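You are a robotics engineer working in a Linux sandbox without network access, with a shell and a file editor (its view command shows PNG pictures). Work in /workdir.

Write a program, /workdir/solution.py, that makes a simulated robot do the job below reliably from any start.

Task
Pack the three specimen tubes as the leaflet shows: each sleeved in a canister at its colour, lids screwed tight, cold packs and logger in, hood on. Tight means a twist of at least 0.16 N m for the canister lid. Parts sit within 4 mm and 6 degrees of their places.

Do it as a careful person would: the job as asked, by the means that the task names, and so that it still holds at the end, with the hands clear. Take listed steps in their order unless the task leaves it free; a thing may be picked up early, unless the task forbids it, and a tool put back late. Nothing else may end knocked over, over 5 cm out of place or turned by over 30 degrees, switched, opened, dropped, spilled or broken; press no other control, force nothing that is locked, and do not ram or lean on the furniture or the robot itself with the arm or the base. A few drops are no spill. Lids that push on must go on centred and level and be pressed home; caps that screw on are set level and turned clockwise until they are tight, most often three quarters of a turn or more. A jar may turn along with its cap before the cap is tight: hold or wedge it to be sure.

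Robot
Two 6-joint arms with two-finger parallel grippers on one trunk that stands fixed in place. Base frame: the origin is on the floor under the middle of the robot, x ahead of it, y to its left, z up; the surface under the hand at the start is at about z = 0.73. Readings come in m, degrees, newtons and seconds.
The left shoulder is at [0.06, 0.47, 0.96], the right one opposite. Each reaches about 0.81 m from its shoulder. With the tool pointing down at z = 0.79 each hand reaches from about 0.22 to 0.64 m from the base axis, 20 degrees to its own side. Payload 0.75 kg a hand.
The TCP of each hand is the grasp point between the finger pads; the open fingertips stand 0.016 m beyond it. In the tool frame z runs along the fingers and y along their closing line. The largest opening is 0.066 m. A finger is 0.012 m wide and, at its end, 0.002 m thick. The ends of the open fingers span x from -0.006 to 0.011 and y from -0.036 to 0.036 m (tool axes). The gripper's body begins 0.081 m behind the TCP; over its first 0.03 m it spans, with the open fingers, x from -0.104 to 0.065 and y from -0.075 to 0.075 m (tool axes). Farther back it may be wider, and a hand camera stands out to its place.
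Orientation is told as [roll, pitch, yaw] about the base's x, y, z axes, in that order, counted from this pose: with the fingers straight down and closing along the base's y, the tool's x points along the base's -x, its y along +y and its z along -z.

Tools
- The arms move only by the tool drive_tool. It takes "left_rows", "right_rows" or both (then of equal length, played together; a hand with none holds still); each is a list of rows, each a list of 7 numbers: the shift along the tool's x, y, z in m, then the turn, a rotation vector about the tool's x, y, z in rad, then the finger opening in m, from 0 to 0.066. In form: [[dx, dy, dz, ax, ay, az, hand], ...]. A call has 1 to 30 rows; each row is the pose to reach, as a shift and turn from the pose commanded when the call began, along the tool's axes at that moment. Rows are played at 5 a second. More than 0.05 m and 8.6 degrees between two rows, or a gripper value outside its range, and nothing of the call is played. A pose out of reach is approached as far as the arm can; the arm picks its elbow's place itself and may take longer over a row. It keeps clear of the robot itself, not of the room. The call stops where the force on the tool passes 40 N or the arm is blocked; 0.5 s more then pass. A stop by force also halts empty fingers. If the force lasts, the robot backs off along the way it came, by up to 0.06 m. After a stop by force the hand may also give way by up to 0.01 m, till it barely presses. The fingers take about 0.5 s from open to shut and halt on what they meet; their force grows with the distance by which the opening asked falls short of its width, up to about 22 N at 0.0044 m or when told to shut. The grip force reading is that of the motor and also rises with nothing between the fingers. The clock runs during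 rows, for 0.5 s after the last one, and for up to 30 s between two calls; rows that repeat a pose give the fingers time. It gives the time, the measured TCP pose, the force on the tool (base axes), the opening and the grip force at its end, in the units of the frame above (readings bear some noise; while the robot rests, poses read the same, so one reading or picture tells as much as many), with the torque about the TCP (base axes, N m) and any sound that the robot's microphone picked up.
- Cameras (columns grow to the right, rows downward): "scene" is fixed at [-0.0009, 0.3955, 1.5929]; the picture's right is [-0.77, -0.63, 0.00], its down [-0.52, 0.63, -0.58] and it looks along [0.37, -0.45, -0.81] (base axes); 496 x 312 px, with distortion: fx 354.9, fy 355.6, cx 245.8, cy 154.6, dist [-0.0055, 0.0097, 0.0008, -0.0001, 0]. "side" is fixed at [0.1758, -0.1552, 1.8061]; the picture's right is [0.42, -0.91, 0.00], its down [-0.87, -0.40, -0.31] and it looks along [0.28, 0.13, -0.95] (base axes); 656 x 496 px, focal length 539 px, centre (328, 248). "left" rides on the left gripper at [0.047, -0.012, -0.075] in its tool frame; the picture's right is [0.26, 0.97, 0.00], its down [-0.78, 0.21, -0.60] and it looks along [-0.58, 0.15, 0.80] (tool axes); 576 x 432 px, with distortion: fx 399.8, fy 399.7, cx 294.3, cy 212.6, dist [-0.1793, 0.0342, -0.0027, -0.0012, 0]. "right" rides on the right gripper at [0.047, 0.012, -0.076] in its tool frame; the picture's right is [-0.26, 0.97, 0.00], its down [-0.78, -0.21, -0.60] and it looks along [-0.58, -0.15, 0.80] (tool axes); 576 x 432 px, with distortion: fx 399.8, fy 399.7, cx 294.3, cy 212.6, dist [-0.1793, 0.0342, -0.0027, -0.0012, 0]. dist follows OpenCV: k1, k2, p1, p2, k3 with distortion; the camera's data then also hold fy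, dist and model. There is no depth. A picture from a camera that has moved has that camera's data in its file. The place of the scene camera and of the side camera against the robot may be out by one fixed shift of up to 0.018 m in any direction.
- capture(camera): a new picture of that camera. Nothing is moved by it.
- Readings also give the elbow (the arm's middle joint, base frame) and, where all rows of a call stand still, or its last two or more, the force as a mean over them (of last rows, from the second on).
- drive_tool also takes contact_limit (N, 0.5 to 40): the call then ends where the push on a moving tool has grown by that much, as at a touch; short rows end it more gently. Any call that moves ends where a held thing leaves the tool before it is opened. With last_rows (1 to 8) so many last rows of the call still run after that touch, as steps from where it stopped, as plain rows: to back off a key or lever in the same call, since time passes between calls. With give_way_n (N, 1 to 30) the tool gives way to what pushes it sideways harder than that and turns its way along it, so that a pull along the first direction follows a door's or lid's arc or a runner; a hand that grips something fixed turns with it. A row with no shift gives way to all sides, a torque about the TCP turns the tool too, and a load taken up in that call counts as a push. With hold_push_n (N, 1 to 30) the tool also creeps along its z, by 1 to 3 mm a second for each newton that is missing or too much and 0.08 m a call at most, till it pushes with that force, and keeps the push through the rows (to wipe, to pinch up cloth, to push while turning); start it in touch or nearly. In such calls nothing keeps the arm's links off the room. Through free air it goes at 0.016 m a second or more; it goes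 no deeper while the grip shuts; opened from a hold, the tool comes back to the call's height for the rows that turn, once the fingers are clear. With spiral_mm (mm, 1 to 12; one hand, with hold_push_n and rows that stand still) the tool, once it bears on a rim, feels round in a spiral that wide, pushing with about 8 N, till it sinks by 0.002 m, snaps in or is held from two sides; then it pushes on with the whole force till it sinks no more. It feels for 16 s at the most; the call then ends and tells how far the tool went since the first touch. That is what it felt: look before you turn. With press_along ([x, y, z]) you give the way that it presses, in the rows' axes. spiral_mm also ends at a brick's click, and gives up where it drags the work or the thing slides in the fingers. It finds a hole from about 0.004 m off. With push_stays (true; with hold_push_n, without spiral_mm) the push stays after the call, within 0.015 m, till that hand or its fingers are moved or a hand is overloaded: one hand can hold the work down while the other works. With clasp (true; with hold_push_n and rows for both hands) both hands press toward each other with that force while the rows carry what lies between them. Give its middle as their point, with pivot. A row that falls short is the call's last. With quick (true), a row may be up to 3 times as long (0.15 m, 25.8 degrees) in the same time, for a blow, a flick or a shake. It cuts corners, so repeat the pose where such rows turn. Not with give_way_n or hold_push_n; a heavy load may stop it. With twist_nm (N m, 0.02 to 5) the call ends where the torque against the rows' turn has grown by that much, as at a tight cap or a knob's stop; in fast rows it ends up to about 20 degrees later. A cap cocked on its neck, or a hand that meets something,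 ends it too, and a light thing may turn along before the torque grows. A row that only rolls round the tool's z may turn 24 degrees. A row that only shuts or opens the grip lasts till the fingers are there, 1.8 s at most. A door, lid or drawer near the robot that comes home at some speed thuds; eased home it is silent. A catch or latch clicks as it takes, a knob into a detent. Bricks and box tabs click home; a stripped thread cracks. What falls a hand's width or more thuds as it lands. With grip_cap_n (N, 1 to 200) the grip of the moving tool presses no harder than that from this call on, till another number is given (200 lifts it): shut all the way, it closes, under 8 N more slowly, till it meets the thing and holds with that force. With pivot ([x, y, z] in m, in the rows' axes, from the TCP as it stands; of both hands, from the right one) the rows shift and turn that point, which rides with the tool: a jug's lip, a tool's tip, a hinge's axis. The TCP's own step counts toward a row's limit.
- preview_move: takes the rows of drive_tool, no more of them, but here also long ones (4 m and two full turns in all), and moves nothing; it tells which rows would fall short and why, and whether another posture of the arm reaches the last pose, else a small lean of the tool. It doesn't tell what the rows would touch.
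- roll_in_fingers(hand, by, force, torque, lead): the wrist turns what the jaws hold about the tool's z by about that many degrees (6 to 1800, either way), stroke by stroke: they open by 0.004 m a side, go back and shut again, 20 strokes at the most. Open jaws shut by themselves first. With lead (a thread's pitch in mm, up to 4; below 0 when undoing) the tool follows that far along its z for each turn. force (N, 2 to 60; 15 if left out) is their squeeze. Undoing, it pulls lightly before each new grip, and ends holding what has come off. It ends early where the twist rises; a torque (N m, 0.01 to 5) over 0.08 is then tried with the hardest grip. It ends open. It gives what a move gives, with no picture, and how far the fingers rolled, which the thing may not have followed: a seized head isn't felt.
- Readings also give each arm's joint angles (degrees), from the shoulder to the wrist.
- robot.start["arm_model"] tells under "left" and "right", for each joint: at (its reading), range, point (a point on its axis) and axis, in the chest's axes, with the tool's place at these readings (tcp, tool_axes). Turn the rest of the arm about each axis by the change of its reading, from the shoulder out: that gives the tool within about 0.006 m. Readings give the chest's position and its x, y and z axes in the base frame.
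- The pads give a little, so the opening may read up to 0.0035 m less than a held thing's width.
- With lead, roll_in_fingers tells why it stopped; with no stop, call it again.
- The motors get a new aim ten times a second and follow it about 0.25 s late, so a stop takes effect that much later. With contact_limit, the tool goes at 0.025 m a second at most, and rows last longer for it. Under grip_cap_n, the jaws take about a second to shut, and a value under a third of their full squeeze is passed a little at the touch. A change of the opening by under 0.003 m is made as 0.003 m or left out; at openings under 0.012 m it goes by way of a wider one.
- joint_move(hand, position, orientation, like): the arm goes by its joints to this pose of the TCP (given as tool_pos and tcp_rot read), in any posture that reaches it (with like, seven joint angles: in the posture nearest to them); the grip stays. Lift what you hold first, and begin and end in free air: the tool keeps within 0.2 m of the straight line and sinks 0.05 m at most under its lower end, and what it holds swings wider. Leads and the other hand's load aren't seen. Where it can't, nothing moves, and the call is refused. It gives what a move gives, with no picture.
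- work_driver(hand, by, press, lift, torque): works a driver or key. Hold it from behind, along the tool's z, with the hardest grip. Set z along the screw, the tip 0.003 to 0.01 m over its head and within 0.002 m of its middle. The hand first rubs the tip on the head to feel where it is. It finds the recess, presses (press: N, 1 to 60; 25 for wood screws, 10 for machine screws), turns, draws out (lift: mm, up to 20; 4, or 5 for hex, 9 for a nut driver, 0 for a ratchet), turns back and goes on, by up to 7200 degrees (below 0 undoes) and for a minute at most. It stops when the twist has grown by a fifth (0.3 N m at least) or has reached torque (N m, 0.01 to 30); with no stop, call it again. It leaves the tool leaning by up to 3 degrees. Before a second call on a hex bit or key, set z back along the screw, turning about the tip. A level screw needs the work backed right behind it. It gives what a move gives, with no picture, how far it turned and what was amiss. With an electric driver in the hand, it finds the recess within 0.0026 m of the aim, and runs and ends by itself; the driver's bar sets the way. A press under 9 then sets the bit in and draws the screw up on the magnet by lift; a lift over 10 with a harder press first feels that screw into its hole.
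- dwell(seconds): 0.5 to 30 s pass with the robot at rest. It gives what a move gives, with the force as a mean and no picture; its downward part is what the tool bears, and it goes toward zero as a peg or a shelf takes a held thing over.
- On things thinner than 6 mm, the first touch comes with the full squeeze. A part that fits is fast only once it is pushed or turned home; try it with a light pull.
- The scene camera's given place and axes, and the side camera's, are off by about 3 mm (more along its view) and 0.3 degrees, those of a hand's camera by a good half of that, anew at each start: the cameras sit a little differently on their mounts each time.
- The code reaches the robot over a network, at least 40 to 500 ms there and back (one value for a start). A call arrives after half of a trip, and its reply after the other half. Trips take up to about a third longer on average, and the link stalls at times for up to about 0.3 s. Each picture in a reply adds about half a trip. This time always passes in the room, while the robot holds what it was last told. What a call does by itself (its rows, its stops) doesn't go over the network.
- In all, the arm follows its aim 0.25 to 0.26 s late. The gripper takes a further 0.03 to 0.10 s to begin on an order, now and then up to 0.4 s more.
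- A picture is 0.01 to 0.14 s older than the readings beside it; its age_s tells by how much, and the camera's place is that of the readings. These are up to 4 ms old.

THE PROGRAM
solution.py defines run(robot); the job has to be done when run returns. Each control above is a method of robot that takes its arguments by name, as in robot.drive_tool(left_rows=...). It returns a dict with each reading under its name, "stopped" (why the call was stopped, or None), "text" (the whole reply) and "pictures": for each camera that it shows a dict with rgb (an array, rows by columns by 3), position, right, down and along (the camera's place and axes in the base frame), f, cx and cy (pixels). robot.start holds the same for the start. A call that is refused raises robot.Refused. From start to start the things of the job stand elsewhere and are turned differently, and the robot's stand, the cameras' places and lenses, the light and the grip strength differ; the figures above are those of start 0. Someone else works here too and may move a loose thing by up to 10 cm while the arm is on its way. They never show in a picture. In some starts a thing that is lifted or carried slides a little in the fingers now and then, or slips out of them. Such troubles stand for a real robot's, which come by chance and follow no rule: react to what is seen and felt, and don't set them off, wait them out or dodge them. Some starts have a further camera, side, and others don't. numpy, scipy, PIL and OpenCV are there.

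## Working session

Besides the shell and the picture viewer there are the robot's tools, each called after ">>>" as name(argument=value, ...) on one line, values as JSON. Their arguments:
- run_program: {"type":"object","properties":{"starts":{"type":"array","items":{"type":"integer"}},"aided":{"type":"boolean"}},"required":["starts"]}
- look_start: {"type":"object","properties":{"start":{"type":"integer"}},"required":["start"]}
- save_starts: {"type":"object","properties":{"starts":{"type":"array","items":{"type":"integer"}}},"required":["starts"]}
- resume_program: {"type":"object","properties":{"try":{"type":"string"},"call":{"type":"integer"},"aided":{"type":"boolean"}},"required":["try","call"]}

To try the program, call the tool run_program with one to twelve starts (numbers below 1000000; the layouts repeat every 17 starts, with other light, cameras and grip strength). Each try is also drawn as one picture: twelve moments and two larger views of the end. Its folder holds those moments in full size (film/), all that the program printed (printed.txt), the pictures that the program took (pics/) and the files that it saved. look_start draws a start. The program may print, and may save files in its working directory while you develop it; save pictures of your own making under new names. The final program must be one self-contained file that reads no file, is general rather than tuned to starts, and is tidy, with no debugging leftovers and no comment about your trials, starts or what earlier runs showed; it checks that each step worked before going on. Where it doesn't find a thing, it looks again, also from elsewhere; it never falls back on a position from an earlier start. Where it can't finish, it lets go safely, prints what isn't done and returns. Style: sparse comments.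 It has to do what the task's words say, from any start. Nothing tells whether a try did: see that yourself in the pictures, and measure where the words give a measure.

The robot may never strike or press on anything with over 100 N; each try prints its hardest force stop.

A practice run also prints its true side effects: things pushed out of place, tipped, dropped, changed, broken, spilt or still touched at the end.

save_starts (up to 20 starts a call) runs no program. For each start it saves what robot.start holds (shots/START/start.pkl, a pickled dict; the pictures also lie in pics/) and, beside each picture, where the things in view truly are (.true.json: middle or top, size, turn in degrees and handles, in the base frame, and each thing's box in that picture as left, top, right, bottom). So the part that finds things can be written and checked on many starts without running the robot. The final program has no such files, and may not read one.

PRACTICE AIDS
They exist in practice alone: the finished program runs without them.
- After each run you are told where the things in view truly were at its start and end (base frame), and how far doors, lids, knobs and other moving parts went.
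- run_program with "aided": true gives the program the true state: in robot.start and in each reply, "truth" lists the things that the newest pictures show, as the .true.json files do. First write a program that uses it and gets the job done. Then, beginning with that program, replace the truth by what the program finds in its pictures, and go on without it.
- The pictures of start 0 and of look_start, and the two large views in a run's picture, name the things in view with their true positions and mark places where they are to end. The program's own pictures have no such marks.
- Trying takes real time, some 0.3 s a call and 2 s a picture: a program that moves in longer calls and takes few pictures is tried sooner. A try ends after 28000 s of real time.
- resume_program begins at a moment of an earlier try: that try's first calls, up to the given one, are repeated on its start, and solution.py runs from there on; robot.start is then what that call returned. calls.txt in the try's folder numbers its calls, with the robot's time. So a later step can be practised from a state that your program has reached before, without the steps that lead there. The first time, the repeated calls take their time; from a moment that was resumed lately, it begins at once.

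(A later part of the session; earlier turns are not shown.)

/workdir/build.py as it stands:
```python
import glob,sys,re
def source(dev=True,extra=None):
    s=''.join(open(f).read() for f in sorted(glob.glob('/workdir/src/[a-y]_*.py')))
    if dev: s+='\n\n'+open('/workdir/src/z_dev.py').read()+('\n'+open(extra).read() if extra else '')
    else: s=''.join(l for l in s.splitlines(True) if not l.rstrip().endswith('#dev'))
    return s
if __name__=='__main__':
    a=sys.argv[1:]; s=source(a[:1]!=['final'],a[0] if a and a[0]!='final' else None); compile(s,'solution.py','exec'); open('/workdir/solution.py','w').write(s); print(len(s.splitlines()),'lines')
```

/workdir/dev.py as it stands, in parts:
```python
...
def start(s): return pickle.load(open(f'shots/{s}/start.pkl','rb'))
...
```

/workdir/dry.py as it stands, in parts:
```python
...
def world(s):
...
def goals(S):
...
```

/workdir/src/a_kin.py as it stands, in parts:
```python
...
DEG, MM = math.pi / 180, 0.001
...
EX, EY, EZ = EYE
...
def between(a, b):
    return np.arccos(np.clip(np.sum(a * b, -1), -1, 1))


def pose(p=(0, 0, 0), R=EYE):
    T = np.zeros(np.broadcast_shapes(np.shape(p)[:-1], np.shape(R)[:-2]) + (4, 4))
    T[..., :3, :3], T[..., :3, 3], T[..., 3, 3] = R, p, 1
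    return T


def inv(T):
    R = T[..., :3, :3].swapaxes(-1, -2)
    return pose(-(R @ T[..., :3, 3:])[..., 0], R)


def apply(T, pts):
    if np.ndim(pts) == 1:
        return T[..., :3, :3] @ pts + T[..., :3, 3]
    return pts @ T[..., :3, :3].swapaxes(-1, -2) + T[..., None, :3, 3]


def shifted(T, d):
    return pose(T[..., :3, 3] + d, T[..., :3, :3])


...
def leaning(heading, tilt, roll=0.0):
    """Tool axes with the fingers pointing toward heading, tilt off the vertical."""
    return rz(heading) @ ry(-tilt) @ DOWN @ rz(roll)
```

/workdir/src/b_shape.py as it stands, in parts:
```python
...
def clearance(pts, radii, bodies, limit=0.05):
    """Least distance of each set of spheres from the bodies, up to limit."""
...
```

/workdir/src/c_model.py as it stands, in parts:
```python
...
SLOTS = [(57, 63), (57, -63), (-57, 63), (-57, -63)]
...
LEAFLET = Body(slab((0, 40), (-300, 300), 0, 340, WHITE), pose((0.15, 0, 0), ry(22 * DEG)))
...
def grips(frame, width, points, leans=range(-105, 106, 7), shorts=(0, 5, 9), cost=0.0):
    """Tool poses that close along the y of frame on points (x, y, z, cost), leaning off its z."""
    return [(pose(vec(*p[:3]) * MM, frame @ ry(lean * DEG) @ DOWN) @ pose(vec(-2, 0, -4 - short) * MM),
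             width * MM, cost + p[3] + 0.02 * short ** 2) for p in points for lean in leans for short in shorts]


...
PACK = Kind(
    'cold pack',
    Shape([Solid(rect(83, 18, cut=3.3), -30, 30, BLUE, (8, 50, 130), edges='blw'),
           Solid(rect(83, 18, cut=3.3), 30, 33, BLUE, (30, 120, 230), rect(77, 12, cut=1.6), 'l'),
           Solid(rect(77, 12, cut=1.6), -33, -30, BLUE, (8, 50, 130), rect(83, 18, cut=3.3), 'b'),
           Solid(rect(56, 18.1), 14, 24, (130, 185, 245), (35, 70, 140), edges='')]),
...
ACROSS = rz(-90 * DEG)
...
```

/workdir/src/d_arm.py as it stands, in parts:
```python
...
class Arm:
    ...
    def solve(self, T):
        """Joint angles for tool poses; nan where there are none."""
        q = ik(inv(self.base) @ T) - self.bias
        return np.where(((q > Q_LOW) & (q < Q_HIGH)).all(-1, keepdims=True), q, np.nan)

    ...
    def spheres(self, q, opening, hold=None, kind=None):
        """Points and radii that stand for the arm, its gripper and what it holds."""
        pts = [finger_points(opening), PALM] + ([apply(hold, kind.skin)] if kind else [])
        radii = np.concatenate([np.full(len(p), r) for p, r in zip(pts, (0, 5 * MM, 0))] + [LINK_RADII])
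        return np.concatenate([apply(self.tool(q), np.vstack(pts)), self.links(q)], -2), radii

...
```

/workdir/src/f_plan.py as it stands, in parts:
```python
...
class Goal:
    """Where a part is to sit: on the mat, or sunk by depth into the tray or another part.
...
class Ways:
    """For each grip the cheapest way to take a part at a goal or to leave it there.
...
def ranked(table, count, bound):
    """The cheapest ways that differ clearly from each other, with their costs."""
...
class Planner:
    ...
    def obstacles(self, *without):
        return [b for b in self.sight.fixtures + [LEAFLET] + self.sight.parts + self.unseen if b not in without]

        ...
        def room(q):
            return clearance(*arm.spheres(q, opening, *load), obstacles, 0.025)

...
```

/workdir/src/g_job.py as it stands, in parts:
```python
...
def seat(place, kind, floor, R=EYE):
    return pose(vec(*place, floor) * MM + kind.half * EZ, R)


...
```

```bash
cd /workdir && export OMP_NUM_THREADS=1 && cat > q.py <<'E'
from dry import *
for s in (16,11,7):
  S,A=world(s); P=Planner(S,A); P.unseen=[]
  for kind,goal in list(goals(S))[:12]:
    p=[p for p in S.parts if p.kind is kind and not p.placed][0]; p.T=goal.T; p.placed=True
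  packs=[p for p in S.parts if p.kind is PACK]
  for slot in SLOTS[:2]:
    goal=Goal(seat(slot,PACK,24,ACROSS),.035,.02,S.tray,lean=True)
    for a in A:
        W=Ways(a,PACK,goal,P.obstacles(packs[0])); print(s,slot,a.name,'kin',np.isfinite(W.floor).sum(),round(W.floor.min(),1))
        for c,w in ranked(W,3,30):
            T=w.T@w.grip; print('   %.1f'%c,'tilt %.0f'%(between(T[:3,2],-EZ)/DEG),'rise %.0f lean %.0f'%(w.rise/MM,between(w.T[:3,2],EZ)/DEG),w.grip[:3,3]/MM,a.solve(T)/DEG,'room %.1f'%(clearance(*a.spheres(a.solve(T),w.opening),P.obstacles(packs[0]))/MM))
E
python q.py
```

```text
16 (57, 63) left kin 238 5.5
   5.7 tilt 56 rise 15 lean 3 [37.41  0.   19.93] [-22.38  67.79 -51.45 -59.81  60.93 -85.59] room 5.5
   5.9 tilt 56 rise 15 lean 3 [37.41  0.   27.93] [-22.39  66.74 -50.9  -59.58  61.17 -86.09] room 5.2
   6.0 tilt 56 rise 15 lean 3 [-35.17   0.    23.25] [-22.58  67.69 -51.9  -59.55  61.03  93.75] room 4.3
16 (57, 63) right kin 0 inf
16 (57, -63) left kin 0 inf
16 (57, -63) right kin 359 1.7
11 (57, 63) left kin 47 9.2
   10.6 tilt 56 rise 22 lean 9 [37.41  0.   27.93] [-27.52  68.28 -55.01 -58.14  54.89 -86.6 ] room 2.1
   11.2 tilt 64 rise 23 lean 11 [37.82  0.   18.76] [-26.43  69.17 -51.04 -70.03  53.9  -73.84] room 2.5
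   12.0 tilt 64 rise 23 lean 11 [-36.     0.    22.32] [-26.61  68.82 -51.01 -69.82  53.84 105.71] room 1.6
11 (57, 63) right kin 91 8.1
11 (57, -63) left kin 0 inf
11 (57, -63) right kin 450 0.9
   3.3 tilt 35 rise 12 lean 0 [-32.1    0.    33.34] [ 19.02  60.2  -48.47  35.37  69.54 -81.11] room 4.0
   3.7 tilt 42 rise 20 lean 0 [-20.21   0.    32.77] [ 18.35  60.   -46.55  43.31  67.8  -85.55] room 4.9
   3.8 tilt 35 rise 20 lean 0 [-32.1    0.    25.34] [ 19.02  60.2  -48.47  35.37  69.54 -81.11] room 4.0
7 (57, 63) left kin 470 0.3
   1.9 tilt 42 rise 0 lean 0 [36.18  0.   22.09] [-22.42  52.89 -26.02 -48.48  55.7  -86.56] room 4.2
   2.0 tilt 42 rise 0 lean 0 [36.18  0.   30.09] [-22.42  52.05 -26.03 -48.06  56.26 -87.32] room 4.5
   2.0 tilt 56 rise 0 lean 0 [32.43  0.   24.58] [-19.62  54.76 -22.36 -67.53  57.68 -70.23] room 4.7
7 (57, 63) right kin 20 10.1
7 (57, -63) left kin 239 2.1
7 (57, -63) right kin 393 0.8
   3.2 tilt 35 rise 12 lean 0 [-32.1    0.    33.34] [ 30.04  58.81 -45.7   34.12  62.26 -72.28] room 4.0
   3.7 tilt 42 rise 20 lean 0 [-20.21   0.    32.77] [ 29.42  58.29 -43.14  42.71  59.24 -78.08] room 4.9
   3.8 tilt 35 rise 20 lean 0 [-32.1    0.    25.34] [ 30.04  58.81 -45.7   34.12  62.26 -72.28] room 4.0
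```

```bash
cd /workdir && export OMP_NUM_THREADS=1 && cat > q.py <<'E'
from dry import *
S,A=world(16); P=Planner(S,A); P.unseen=[]
for kind,goal in list(goals(S))[:12]:
    p=[p for p in S.parts if p.kind is kind and not p.placed][0]; p.T=goal.T; p.placed=True
packs=[p for p in S.parts if p.kind is PACK]; a=A[1]
goal=Goal(seat(SLOTS[1],PACK,24,ACROSS),.035,.02,S.tray,lean=True); ob=P.obstacles(packs[0])
W=Ways(a,PACK,goal,ob); out=[]
name=lambda b: b.kind.name if hasattr(b,'kind') else 'tray' if b is S.tray else 'leaflet' if b is LEAFLET else 'fix'
g,v=np.nonzero(np.isfinite(W.costs))
for d in (0,.02):
    ok=(W.rises[v]==0)|(d==0); T=shifted(W.poses[v[ok]],d*EZ)@W.grips[g[ok]]; q=a.solve(T); f=~np.isnan(q[:,0]); sp=a.spheres(q[f],.025)
    R=np.array([clearance(*sp,[b],.02) for b in ob]); room=R.min(0)
    for k in np.argsort(-room)[:8]:
        b=ob[R[:,k].argmin()]; pt=np.argmin([clearance(sp[0][k,i:i+1],sp[1][i],[b]) for i in range(len(sp[1]))])
        print(d,'room %.1f'%(room[k]/MM),name(b),'pt',apply(inv(T[f][k]),sp[0][k,pt])/MM,'tilt %.0f'%(between(T[f][k][:3,2],-EZ)/DEG),'lean %.0f'%(between(W.poses[v[ok]][f][k][:3,2],EZ)/DEG),q[f][k]/DEG,[(name(b),round(r/MM,1)) for b,r in zip(ob,R[:,k]) if r<.008])
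print(a.solve(pose((.057,-.1,.11),leaning(90*DEG,np.arange(20,80,5)*DEG)))/DEG)
E
python q.py; python - <<'E'
import sys; sys.path.insert(0,'/workdir')
import dev; print([ (j['range']) for j in dev.start(0)['arm_model']['right']['joints']] if 'joints' in dev.start(0)['arm_model']['right'] else dev.start(0)['arm_model']['right'])
E
```

```text
0 room 1.0 hood pt [ 63.  28. -70.] tilt 42 lean 3 [ 22.12  61.45 -48.4   42.61  63.38 -84.21] [('hood', np.float64(1.0)), ('lid', np.float64(2.1))]
0 room 0.4 lid pt [-17.45  29.1  -14.  ] tilt 35 lean 3 [ 23.97  63.14 -54.83  33.34  67.2  -76.23] [('lid', np.float64(0.4))]
0 room -0.0 lid pt [-17.45  29.1  -14.  ] tilt 42 lean 5 [ 22.39  59.27 -43.98  43.27  60.08 -87.01] [('hood', np.float64(-0.0)), ('lid', np.float64(-0.0))]
0 room -0.3 lid pt [-14.39  25.48  -6.  ] tilt 42 lean 7 [ 22.68  56.87 -39.89  43.88  57.18 -89.45] [('hood', np.float64(3.0)), ('lid', np.float64(-0.3))]
0 room -0.6 lid pt [-17.45  29.1  -14.  ] tilt 35 lean 3 [ 24.26  64.24 -56.09  33.25  67.17 -75.88] [('hood', np.float64(8.0)), ('lid', np.float64(-0.6))]
0 room -1.4 lid pt [-14.39  25.48  -6.  ] tilt 36 lean 7 [ 24.6   57.51 -44.26  33.84  59.53 -80.68] [('lid', np.float64(-1.4))]
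0 room -1.5 lid pt [ 16.53 -29.1  -14.  ] tilt 28 lean 5 [ 25.94  62.46 -55.58  24.81  67.79 108.31] [('hood', np.float64(7.1)), ('lid', np.float64(-1.5))]
0 room -1.7 lid pt [-20.5   32.73 -22.  ] tilt 35 lean 3 [ 23.95  63.87 -54.76  33.54  66.54 -76.73] [('hood', np.float64(4.9)), ('lid', np.float64(-1.7))]
0.02 room -4.7 hood pt [ 63. -28. -70.] tilt 49 lean 0 [ 20.1   63.82 -50.64  50.72  66.29 -87.03] [('hood', np.float64(-4.7))]
0.02 room -4.7 hood pt [ 63. -28. -70.] tilt 49 lean 0 [ 21.28  65.72 -54.48  50.    66.64 -84.6 ] [('hood', np.float64(-4.7)), ('lid', np.float64(5.1))]
0.02 room -8.6 hood pt [ 63. -28. -70.] tilt 49 lean 0 [ 20.51  64.8  -51.85  50.63  66.12 -86.56] [('hood', np.float64(-8.6)), ('lid', np.float64(5.2))]
0.02 room -8.6 hood pt [ 63.    -9.33 -70.  ] tilt 49 lean 0 [ 21.69  66.84 -55.97  49.85  66.57 -84.01] [('hood', np.float64(-8.6)), ('lid', np.float64(2.0))]
0.02 room -12.7 hood pt [ 63. -28. -70.] tilt 49 lean 0 [ 21.28  66.46 -54.41  50.27  66.12 -85.28] [('hood', np.float64(-12.7)), ('lid', np.float64(2.5))]
0.02 room -12.7 hood pt [ 63. -28. -70.] tilt 49 lean 0 [ 20.1   64.56 -50.57  51.    65.78 -87.72] [('hood', np.float64(-12.7)), ('lid', np.float64(7.5))]
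0.02 room -13.5 hood pt [ 63. -28. -70.] tilt 56 lean 0 [ 20.3   66.43 -51.29  59.14  64.93 -91.85] [('hood', np.float64(-13.5)), ('lid', np.float64(2.3))]
0.02 room -16.6 hood pt [ 63. -28. -70.] tilt 49 lean 0 [ 20.51  65.56 -51.82  50.9   65.62 -87.23] [('hood', np.float64(-16.6)), ('lid', np.float64(4.2))]
[[    nan     nan     nan     nan     nan     nan]
 [    nan     nan     nan     nan     nan     nan]
 [    nan     nan     nan     nan     nan     nan]
 [    nan     nan     nan     nan     nan     nan]
 [    nan     nan     nan     nan     nan     nan]
 [  20.71   63.8   -52.79   45.66   67.63  -83.15]
 [  19.64   63.33  -49.31   52.12   66.08  -88.49]
 [  18.65   63.44  -46.8    58.56   65.47  -93.7 ]
 [  17.78   64.03  -45.05   64.87   65.63  -98.67]
 [  17.01   65.04  -43.98   70.96   66.46 -103.25]
 [  16.38   66.43  -43.54   76.76   67.84 -107.37]
 [  15.88   68.17  -43.72   82.26   69.65 -110.95]]
{'at': [55.02, 30.85, 0.0, 64.1, 0.01, 86.13, 54.69], 'range': [[-175.0, 175.0], [-104.0, 70.0], [0.0, 0.0], [2.0, 178.0], [-175.0, 175.0], [-105.0, 126.0], [-175.0, 175.0]], 'point': [[0.06, -0.47, -0.0481], [0.06, -0.47, 0.0], [0.06, -0.47, 0.0], [0.1775, -0.3021, 0.227], [0.2917, -0.1388, 0.2098], [0.3488, -0.0572, 0.2012], [0.3477, -0.0588, 0.0964]], 'axis': [[0.0, 0.0, 1.0], [-0.8194, 0.5732, 0.0], [0.0, 0.0, 0.0], [-0.8194, 0.5732, 0.0], [0.5711, 0.8163, -0.0862], [-0.8194, 0.5733, 0.0002], [-0.011, -0.0153, -0.9998]], 'slides': [False, False, False, False, False, False, False], 'tcp': [0.3467, -0.0602, 0.0014], 'tool_axes': [[-0.9999, -0.0049, 0.0103], [-0.0051, 0.9999, -0.0153], [-0.0102, -0.0153, -0.9998]]}
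```

```bash
cd /workdir && ls && wc -l src/*.py
```

```text
G.json
a.txt
b.txt
build.py
cal1.pkl
cal1.py
cal2.py
cal3.py
cal4.py
cal5.py
case9.pkl
dev.py
dry.py
ed.py
ev.py
fake.py
fe.py
fz.py
geo0.py
hot.py
kin.pkl
lg.py
mont.py
n.sh
old_a_kin.py
old_b_shape.py
pics
probe.py
q.py
rp.py
runs
shots
solution.py
src
start0
sv.pkl
sv.py
sv2.py
sv3.py
t.py
t2.py
tlib.py
up.py
v
x1.py
x2.py
x3.py
z2.py
   188 src/a_kin.py
   304 src/b_shape.py
   178 src/c_model.py
   232 src/d_arm.py
   376 src/e_see.py
   452 src/f_plan.py
   563 src/g_job.py
    63 src/z_dev.py
  2356 total
```

```bash
cd /workdir && cat src/a_kin.py src/c_model.py
```

```text
"""Packs three specimen tubes into the shipper, in the order of the leaflet.

The world frame has its origin on the table under the middle of the tray. Lengths are in m, except in the shapes.
"""
import functools
import itertools
import math

import cv2
import numpy as np
from scipy.spatial.transform import Rotation

DEG, MM = math.pi / 180, 0.001
EYE = np.eye(3)
EX, EY, EZ = EYE


class Setback(Exception):
    """A step did not work and may be tried again."""


# ---------------------------------------------------------------- geometry

def vec(*a):
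    return np.array(a, float)


def norm(v):
    return np.sqrt(np.sum(np.square(v), -1))


def unit(v):
    return v / np.maximum(norm(v), 1e-12)[..., None]


def spin(axis, angle):
    R = np.zeros(np.shape(angle) + (3, 3))
    i, j = (axis + 1) % 3, (axis + 2) % 3
    R[..., axis, axis] = 1
    R[..., i, i] = R[..., j, j] = np.cos(angle)
    R[..., j, i], R[..., i, j] = np.sin(angle), -np.sin(angle)
    return R


def rx(angle):
    return spin(0, angle)


def ry(angle):
    return spin(1, angle)


def rz(angle):
    return spin(2, angle)


def rot(v):
    return cv2.Rodrigues(np.asarray(v, float))[0]


def rotvec(R):
    return Rotation.from_matrix(R).as_rotvec()


def between(a, b):
    return np.arccos(np.clip(np.sum(a * b, -1), -1, 1))


def pose(p=(0, 0, 0), R=EYE):
    T = np.zeros(np.broadcast_shapes(np.shape(p)[:-1], np.shape(R)[:-2]) + (4, 4))
    T[..., :3, :3], T[..., :3, 3], T[..., 3, 3] = R, p, 1
    return T


def inv(T):
    R = T[..., :3, :3].swapaxes(-1, -2)
    return pose(-(R @ T[..., :3, 3:])[..., 0], R)


def apply(T, pts):
    if np.ndim(pts) == 1:
        return T[..., :3, :3] @ pts + T[..., :3, 3]
    return pts @ T[..., :3, :3].swapaxes(-1, -2) + T[..., None, :3, 3]


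def shifted(T, d):
    return pose(T[..., :3, 3] + d, T[..., :3, :3])


def backed(T, distance):
    return shifted(T, -distance * T[..., :3, 2])


def nudged(T, d):
    """T shifted by d[:3] and turned by d[3:] about its own origin, in world axes."""
    return pose(T[:3, 3] + d[:3], rot(d[3:]) @ T[:3, :3])


def gap(A, B):
    """The nudge that takes B to A."""
    return np.r_[A[:3, 3] - B[:3, 3], rotvec(A[:3, :3] @ B[:3, :3].T)]


def turned(T, centre, R):
    return pose(centre - R @ centre, R) @ T


def levelled(T, axis):
    """T turned the shortest way until its given axis points up."""
    up = T[:3, :3] @ axis
    return nudged(T, np.r_[0, 0, 0, unit(np.cross(up, EZ)) * between(up, EZ)])


def grid(*axes):
    return np.stack(np.meshgrid(*axes, indexing='ij'), -1).reshape(-1, len(axes))


# ---------------------------------------------------------------- arm kinematics, in the shoulder's frame

DOWN = np.diag([-1.0, 1, -1])
FLANGE = np.array([[0.0, 0, 1], [0, 1, 0], [-1, 0, 0]])
UPPER, FORE, TOOL = vec(0.06, 0, 0.3), 0.3, 0.1998
UPPER_LEN, UPPER_LEAN = norm(UPPER), math.atan2(0.06, 0.3)
Q_LOW = vec(-110, -75, -57.5, -160, 10, -160) * DEG
Q_HIGH = vec(110, 69.3, 80, 160, 114, 160) * DEG


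def from_rpy(rpy):
    r, p, y = np.asarray(rpy) * DEG
    return rz(y) @ ry(p) @ rx(r) @ DOWN


def to_rpy(R):
    return Rotation.from_matrix(R @ DOWN).as_euler('xyz', degrees=True)


def chain(q):
    """Tool pose, a point on each joint's axis, and these axes."""
    R1 = rz(q[..., 0])
    R2 = R1 @ ry(q[..., 1])
    R3 = R2 @ ry(q[..., 2])
    R4 = R3 @ rx(q[..., 3])
    R5 = R4 @ ry(q[..., 4])
    R = R5 @ rx(q[..., 5]) @ FLANGE
    elbow = R2 @ UPPER
    wrist = elbow + FORE * R3[..., 0]
    points = np.stack([0 * elbow, 0 * elbow, elbow, wrist, wrist, wrist], -2)
    axes = np.stack([R1[..., 2], R1[..., 1], R1[..., 1], R3[..., 0], R4[..., 1], R5[..., 0]], -2)
    return pose(wrist + TOOL * R[..., 2], R), points, axes


def fk(q):
    return chain(q)[0]


def twists(axes, points, at):
    """How a pose at the point at is nudged by turns about these axes."""
    return np.vstack([np.cross(axes, at - points).T, axes.T])


def ik(T):
    """Joint angles with the elbow up; nan out of reach."""
    w = T[..., :3, 3] - TOOL * T[..., :3, 2]
    d = norm(w)
    with np.errstate(invalid='ignore'):
        lift = np.arccos((UPPER_LEN ** 2 + d * d - FORE ** 2) / (2 * UPPER_LEN * d))
        bend = np.arccos((d * d - UPPER_LEN ** 2 - FORE ** 2) / (2 * UPPER_LEN * FORE))
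    q1 = np.arctan2(w[..., 1], w[..., 0])
    q2 = np.arctan2(norm(w[..., :2]), w[..., 2]) - lift - UPPER_LEAN
    q3 = bend + UPPER_LEAN - math.pi / 2
    M = ry(-q2 - q3) @ rz(-q1) @ T[..., :3, :3] @ FLANGE.T
    return np.stack([q1, q2, q3, np.arctan2(M[..., 1, 0], -M[..., 2, 0]), np.arccos(np.clip(M[..., 0, 0], -1, 1)),
                     np.arctan2(M[..., 0, 1], M[..., 0, 2])], -1)


def weight_torques(q, load):
    """Torque of the arm's own weight and of a load (kg) on each joint."""
    T, points, axes = chain(q)
    elbow, wrist = points[..., 2, :], points[..., 3, :]
    masses = ((0.8, 0.7 * elbow, 2), (0.75, 0.45 * elbow + 0.55 * wrist, 3), (0.1, wrist + 0.04 * T[..., :3, 2], 5),
              (0.65, apply(T, vec(-0.025, 0, -0.1)), 6), (load, T[..., :3, 3], 6))
    return sum(np.sum(axes * np.cross(at[..., None, :] - points, -9.81 * mass * EZ), -1) * (np.arange(6) < joints)
               for mass, at, joints in masses)


def leaning(heading, tilt, roll=0.0):
    """Tool axes with the fingers pointing toward heading, tilt off the vertical."""
    return rz(heading) @ ry(-tilt) @ DOWN @ rz(roll)


# ---------------------------------------------------------------- the bench, its parts and the gripper

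MAT_TOP, RACK_FLOOR, TRAY_FLOOR, LEDGE, TRAY_TOP = 8, 12, 24, 44, 59
MAT_X, MAT_Y = (-195, 138.6), (-426, 430)
TABLE_FRONT, TABLE_LEFT = -255, 500
POCKETS = [(0, 78), (0, 0), (0, -78)]
SLOTS = [(57, 63), (57, -63), (-57, 63), (-57, -63)]
LOGGER_SLOT, LABEL_X = (-57, 0), -35
TUBE_HOLES = [(105, 210), (105, 290), (105, 370)]
RACK_SLOTS = [(x, y) for x in (-153, -97) for y in (-227, -343)]
STAND = (-155, -60)
COLOURS = {'red': (240, 35, 40), 'yellow': (250, 220, 55), 'green': (22, 190, 65)}
WHITE, SLATE, GREY = (235, 228, 222), (40, 45, 62), (130, 128, 130)


def tray_shape(labels):
    holes = []
    for lx, ly, (x, y) in ([(47.1, 47.1, p) for p in POCKETS] + [(19.5, 84.4, p) for p in SLOTS]
                           + [(17.3, 27.4, LOGGER_SLOT)]):
        holes += [Solid(rect(lx, ly, x, y), TRAY_FLOOR, TRAY_TOP - 1.99, (125, 122, 125), (35, 38, 48), edges='lb'),
                  Solid(rect(lx, ly, x, y), TRAY_TOP - 2, TRAY_TOP + 0.01, WHITE, GREY, rect(lx + 4, ly + 4, x, y), '')]
    return Shape([Solid(rect(186, 260.2), MAT_TOP, LEDGE, WHITE, (55, 65, 75), edges='lw'),
                  Solid(rect(152.2, 226.5), LEDGE - 0.1, TRAY_TOP - 2, WHITE, (60, 62, 70), edges='lb'),
                  Solid(rect(152.2, 226.5), TRAY_TOP - 2, TRAY_TOP, WHITE, GREY, rect(148.2, 222.5), '')]
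                 + [Solid(rect(11.3, 33.4, LABEL_X, y), TRAY_TOP - 1, TRAY_TOP + 0.1, COLOURS[name], edges='l')
                    for name, (_, y) in zip(labels, POCKETS)], holes)


def slab(xs, ys, z0, z1, top, wall=None, edges='l'):
    return Shape([Solid(rect(np.ptp(xs), np.ptp(ys), np.mean(xs), np.mean(ys)), z0, z1, top, wall, edges=edges)])


def rack(lx, ly, x, y, top):
    return Body(Shape([Solid(rect(lx, ly, x, y), MAT_TOP, top, SLATE, (18, 20, 28))]), slop=0.8 * MM)


MAT = Body(slab(MAT_X, MAT_Y, 0, MAT_TOP, (110, 150, 130), (110, 150, 130)), slop=2 * MM)
TABLE = Body(slab((TABLE_FRONT, 700), (-1500, TABLE_LEFT), -30, 0, (190, 182, 182)), slop=4 * MM)
RACKS = [rack(33.5, 199, 105.4, 290.5, 36.7), rack(92, 220, -125, -285.3, 22.8), rack(35.5, 47.4, *STAND, 23.2)]
LEAFLET = Body(slab((0, 40), (-300, 300), 0, 340, WHITE), pose((0.15, 0, 0), ry(22 * DEG)))


class Kind:
    """A sort of part: its shape, its turns about z that look alike, the axes that may point up and its grips."""

    def __init__(self, name, shape, turns, ups, grips, mass, stands=False):
        self.name, self.shape, self.mass, self.stands = name, shape, mass, stands
        self.detour = 2.5
        self.round = turns > 4
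        self.turns = pose(R=rz(np.arange(turns) * 2 * math.pi / turns))
        self.ups, self.half = ups, shape.hi[2]
        self.grips, self.widths, self.costs = map(np.array, zip(*grips))
        fine = clearance(apply(self.grips, PALM), 0.0, [Body(shape)]) > 3 * MM
        self.grips, self.widths, self.costs = self.grips[fine], self.widths[fine], self.costs[fine]
        rings = [(s.low, s.high) for s in shape.solids]
        self.skin = np.vstack([(a + t * (b - a))[::4 if len(a) > 16 else 1] for a, b in rings for t in (0, 0.5, 1)])
        if not self.round:
            self.skin = np.vstack([self.skin] + [box_points(s.middle - s.half, s.middle + s.half, 0.03)
                                                 for s in shape.solids[:1]])

    def height(self, T):
        """How far the origin lies above the lowest point."""
        return -(self.shape.corners @ T[2, :3]).min()


def box_points(lo, hi, step):
    pts = grid(*(np.linspace(a, b, int((b - a) / step) + 2) for a, b in zip(lo, hi)))
    return pts[(np.isclose(pts, lo) | np.isclose(pts, hi)).any(1)]


def grips(frame, width, points, leans=range(-105, 106, 7), shorts=(0, 5, 9), cost=0.0):
    """Tool poses that close along the y of frame on points (x, y, z, cost), leaning off its z."""
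    return [(pose(vec(*p[:3]) * MM, frame @ ry(lean * DEG) @ DOWN) @ pose(vec(-2, 0, -4 - short) * MM),
             width * MM, cost + p[3] + 0.02 * short ** 2) for p in points for lean in leans for short in shorts]


def on_axis(*heights):
    return [(0, 0, z, cost) for z, cost in heights]


FINGER_Z = vec(16, 12, 7, 1, -6, -14, -22, -31, -40, -50, -60, -70)
FINGER = np.vstack([np.c_[np.interp(FINGER_Z, (-60, 16), x), np.interp(FINGER_Z, (-70, 16), y), FINGER_Z]
                    for x in ((-35, -6), (-5, 2.5), (25, 11)) for y in ((0, 0), (42, 3))]) * MM
FINGERTIP = vec(2.5, 0, 16) * MM
BLOCKS = [((-38, -75, -115), (20, 75, -70)), ((-104, -22, -125), (-38, 22, -75)), ((20, -28, -105), (63, 28, -70))]
PALM = np.vstack([box_points(vec(*lo) * MM, vec(*hi) * MM, 0.024) for lo, hi in BLOCKS])
PALM = PALM[PALM[:, 2] > -0.106]


def finger_points(opening):
    half = FINGER + (0, opening / 2, 0)
    return np.vstack([half, half * (1, -1, 1)])


@functools.lru_cache(100)
def gripper_shape(opening, grow=0.0):
    """Fingers in slices, and the blocks behind them."""
    def cut(z, side):
        x = [np.interp(z, (-60, 16), ends) for ends in ((-35 - grow, -6 - grow), (25 + grow, 11 + grow))]
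        y = np.interp(z, (-70, 16), (42, 3))
        return rect(x[1] - x[0], y + grow, np.mean(x), side * (opening / MM + y + grow) / 2)
    levels = (-70, 16 + grow) if grow else (-70, -50, -34, -20, -8, 4, 16)
    fingers = [Solid(cut(a, side), a, b, SLATE, high=cut(b, side))
               for a, b in zip(levels, levels[1:]) for side in (1, -1)]
    blocks = [slab((lo[0], hi[0]), (lo[1], hi[1]), lo[2], hi[2], SLATE).solids[0] for lo, hi in BLOCKS]
    return Shape(fingers + blocks + [Solid(rect(70, 70), -230, -110, SLATE)])


IVORY, FOAM, ORANGE, BLUE = (225, 215, 200), (165, 168, 185), (250, 120, 50), (45, 140, 245)
CHARCOAL, INK = (45, 48, 62), (12, 16, 27)
CANISTER = Kind(
    'canister',
    Shape([Solid(rect(46, 46, cut=3.4), -33, 18.6, IVORY, (120, 125, 115)),
           Solid(circle(44), 18, 33, IVORY, (150, 150, 140), edges='lw')],
          [Solid(circle(37.1), -30, 33.1, (100, 100, 100), (55, 57, 62), edges='l')]),
    4, (EZ, EY, -EZ), grips(EYE, 46, on_axis((16, 0.3), (11, 0), (0, 0), (-12, 0.2))), 0.04, True)
SLEEVE = Kind(
    'sleeve',
    Shape([Solid(circle(35.3), -36, 38, FOAM, (65, 75, 90), edges='lw'),
           Solid(circle(32), -38, -36, FOAM, (65, 75, 90), circle(35.3), 'b')],
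          [Solid(circle(18), -35, 38.1, (15, 15, 22), (15, 15, 22), edges='l')]),
    24, (EZ, EY, -EZ), grips(EYE, 35.3, on_axis((33, 0.6), (28, 0.2), (20, 0), (5, 0), (-12, 0.2))), 0.01, True)
TUBES = {name: Kind(
    name + ' tube',
    Shape([Solid(circle(16.5), -42, -13, (150, 135, 95), (115, 105, 80), edges='w'),
           Solid(circle(13), -44, -42, (150, 135, 95), (115, 105, 80), circle(16.5), 'b'),
           Solid(circle(16.5), -13, 30, (170, 170, 175), (135, 140, 155), edges='w'),
           Solid(circle(17.1), 29, 44, colour, vec(*colour) * 0.6)]),
    24, (EZ, EY), grips(EYE, 17, on_axis((38, 0.2), (33, 0), (20, 0), (0, 0), (-20, 0.2))), 0.015)
    for name, colour in COLOURS.items()}
LID = Kind(
    'lid',
    Shape([Solid(circle(51.7), -25, 25, ORANGE, (160, 55, 15))],
          [Solid(circle(45), -25.1, 22, (110, 40, 12), (70, 22, 8), edges='b')]),
    24, (EZ, EY, -EZ), grips(EYE, 52, on_axis((17, 0.3), (10, 0), (0, 0), (-10, 0.2))), 0.03, True)
PACK = Kind(
    'cold pack',
    Shape([Solid(rect(83, 18, cut=3.3), -30, 30, BLUE, (8, 50, 130), edges='blw'),
           Solid(rect(83, 18, cut=3.3), 30, 33, BLUE, (30, 120, 230), rect(77, 12, cut=1.6), 'l'),
           Solid(rect(77, 12, cut=1.6), -33, -30, BLUE, (8, 50, 130), rect(83, 18, cut=3.3), 'b'),
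           Solid(rect(56, 18.1), 14, 24, (130, 185, 245), (35, 70, 140), edges='')]),
    2, (EZ, EY, EX, -EZ),
    grips(EYE, 18, [(x, 0, z, (x / 30) ** 2 + c) for x in (0, -15, 15, -28, 28) for z, c in ((24, 0.3), (16, 0))],
          range(-91, 92, 7), (0, 6))
    + [grip for a in (90, -90) for grip in grips(rx(a * DEG), 66, [(0, 0, 0, 0)], (-14, -7, 0, 7, 14), (11,), -1.5)],
    0.08)
LOGGER = Kind(
    'logger',
    Shape([Solid(rect(26, 16, cut=2), -32, 32, CHARCOAL, INK),
           Solid(rect(26, 16, cut=2), 32, 34, CHARCOAL, INK, rect(22, 12, cut=0.9), ''),
           Solid(rect(22, 12, cut=0.9), -34, -32, CHARCOAL, INK, rect(26, 16, cut=2), 'b'),
           Solid(rect(20, 0.1, 0, -8), 17, 29, (150, 175, 160), (55, 80, 85)),
           Solid(rect(7, 1, 0, -8), 6.5, 13.5, (30, 160, 70), (12, 70, 40), edges='')]),
    1, (EZ, EY, -EY, EX, -EX),
    [grip for k in range(4) for grip in grips(rz(k * 90 * DEG), 26 if k % 2 else 16,
                                              on_axis((29, 0.4), (24, 0.1), (10, 0), (-10, 0.2)))], 0.03)
HOOD = Kind(
    'hood',
    Shape([Solid(rect(260, 186, cut=2), -63, 36.1, (245, 240, 235), (65, 75, 85)),
           Solid(rect(80, 16, cut=2), 36, 63, (35, 85, 240), (5, 20, 110))]),
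    1, (EZ,),
    [grip for k in (0, 2) for grip in grips(rz(k * 90 * DEG), 16, [(x, 0, 54, (x / 10) ** 2) for x in (0, -8, 8)],
                                            range(-63, 64, 3), (0, 3))], 0.25)


HOMES = {PACK: RACK_SLOTS, LOGGER: [STAND], **{kind: TUBE_HOLES for kind in TUBES.values()}}
ACROSS = rz(-90 * DEG)


class Part(Body):
    """goal is where it is meant to go, and placed whether it sits there."""

    def __init__(self, kind, T):
        super().__init__(kind.shape, T, 0.35 * MM)
        self.kind = kind
        self.holder, self.goal, self.placed = None, None, False
```

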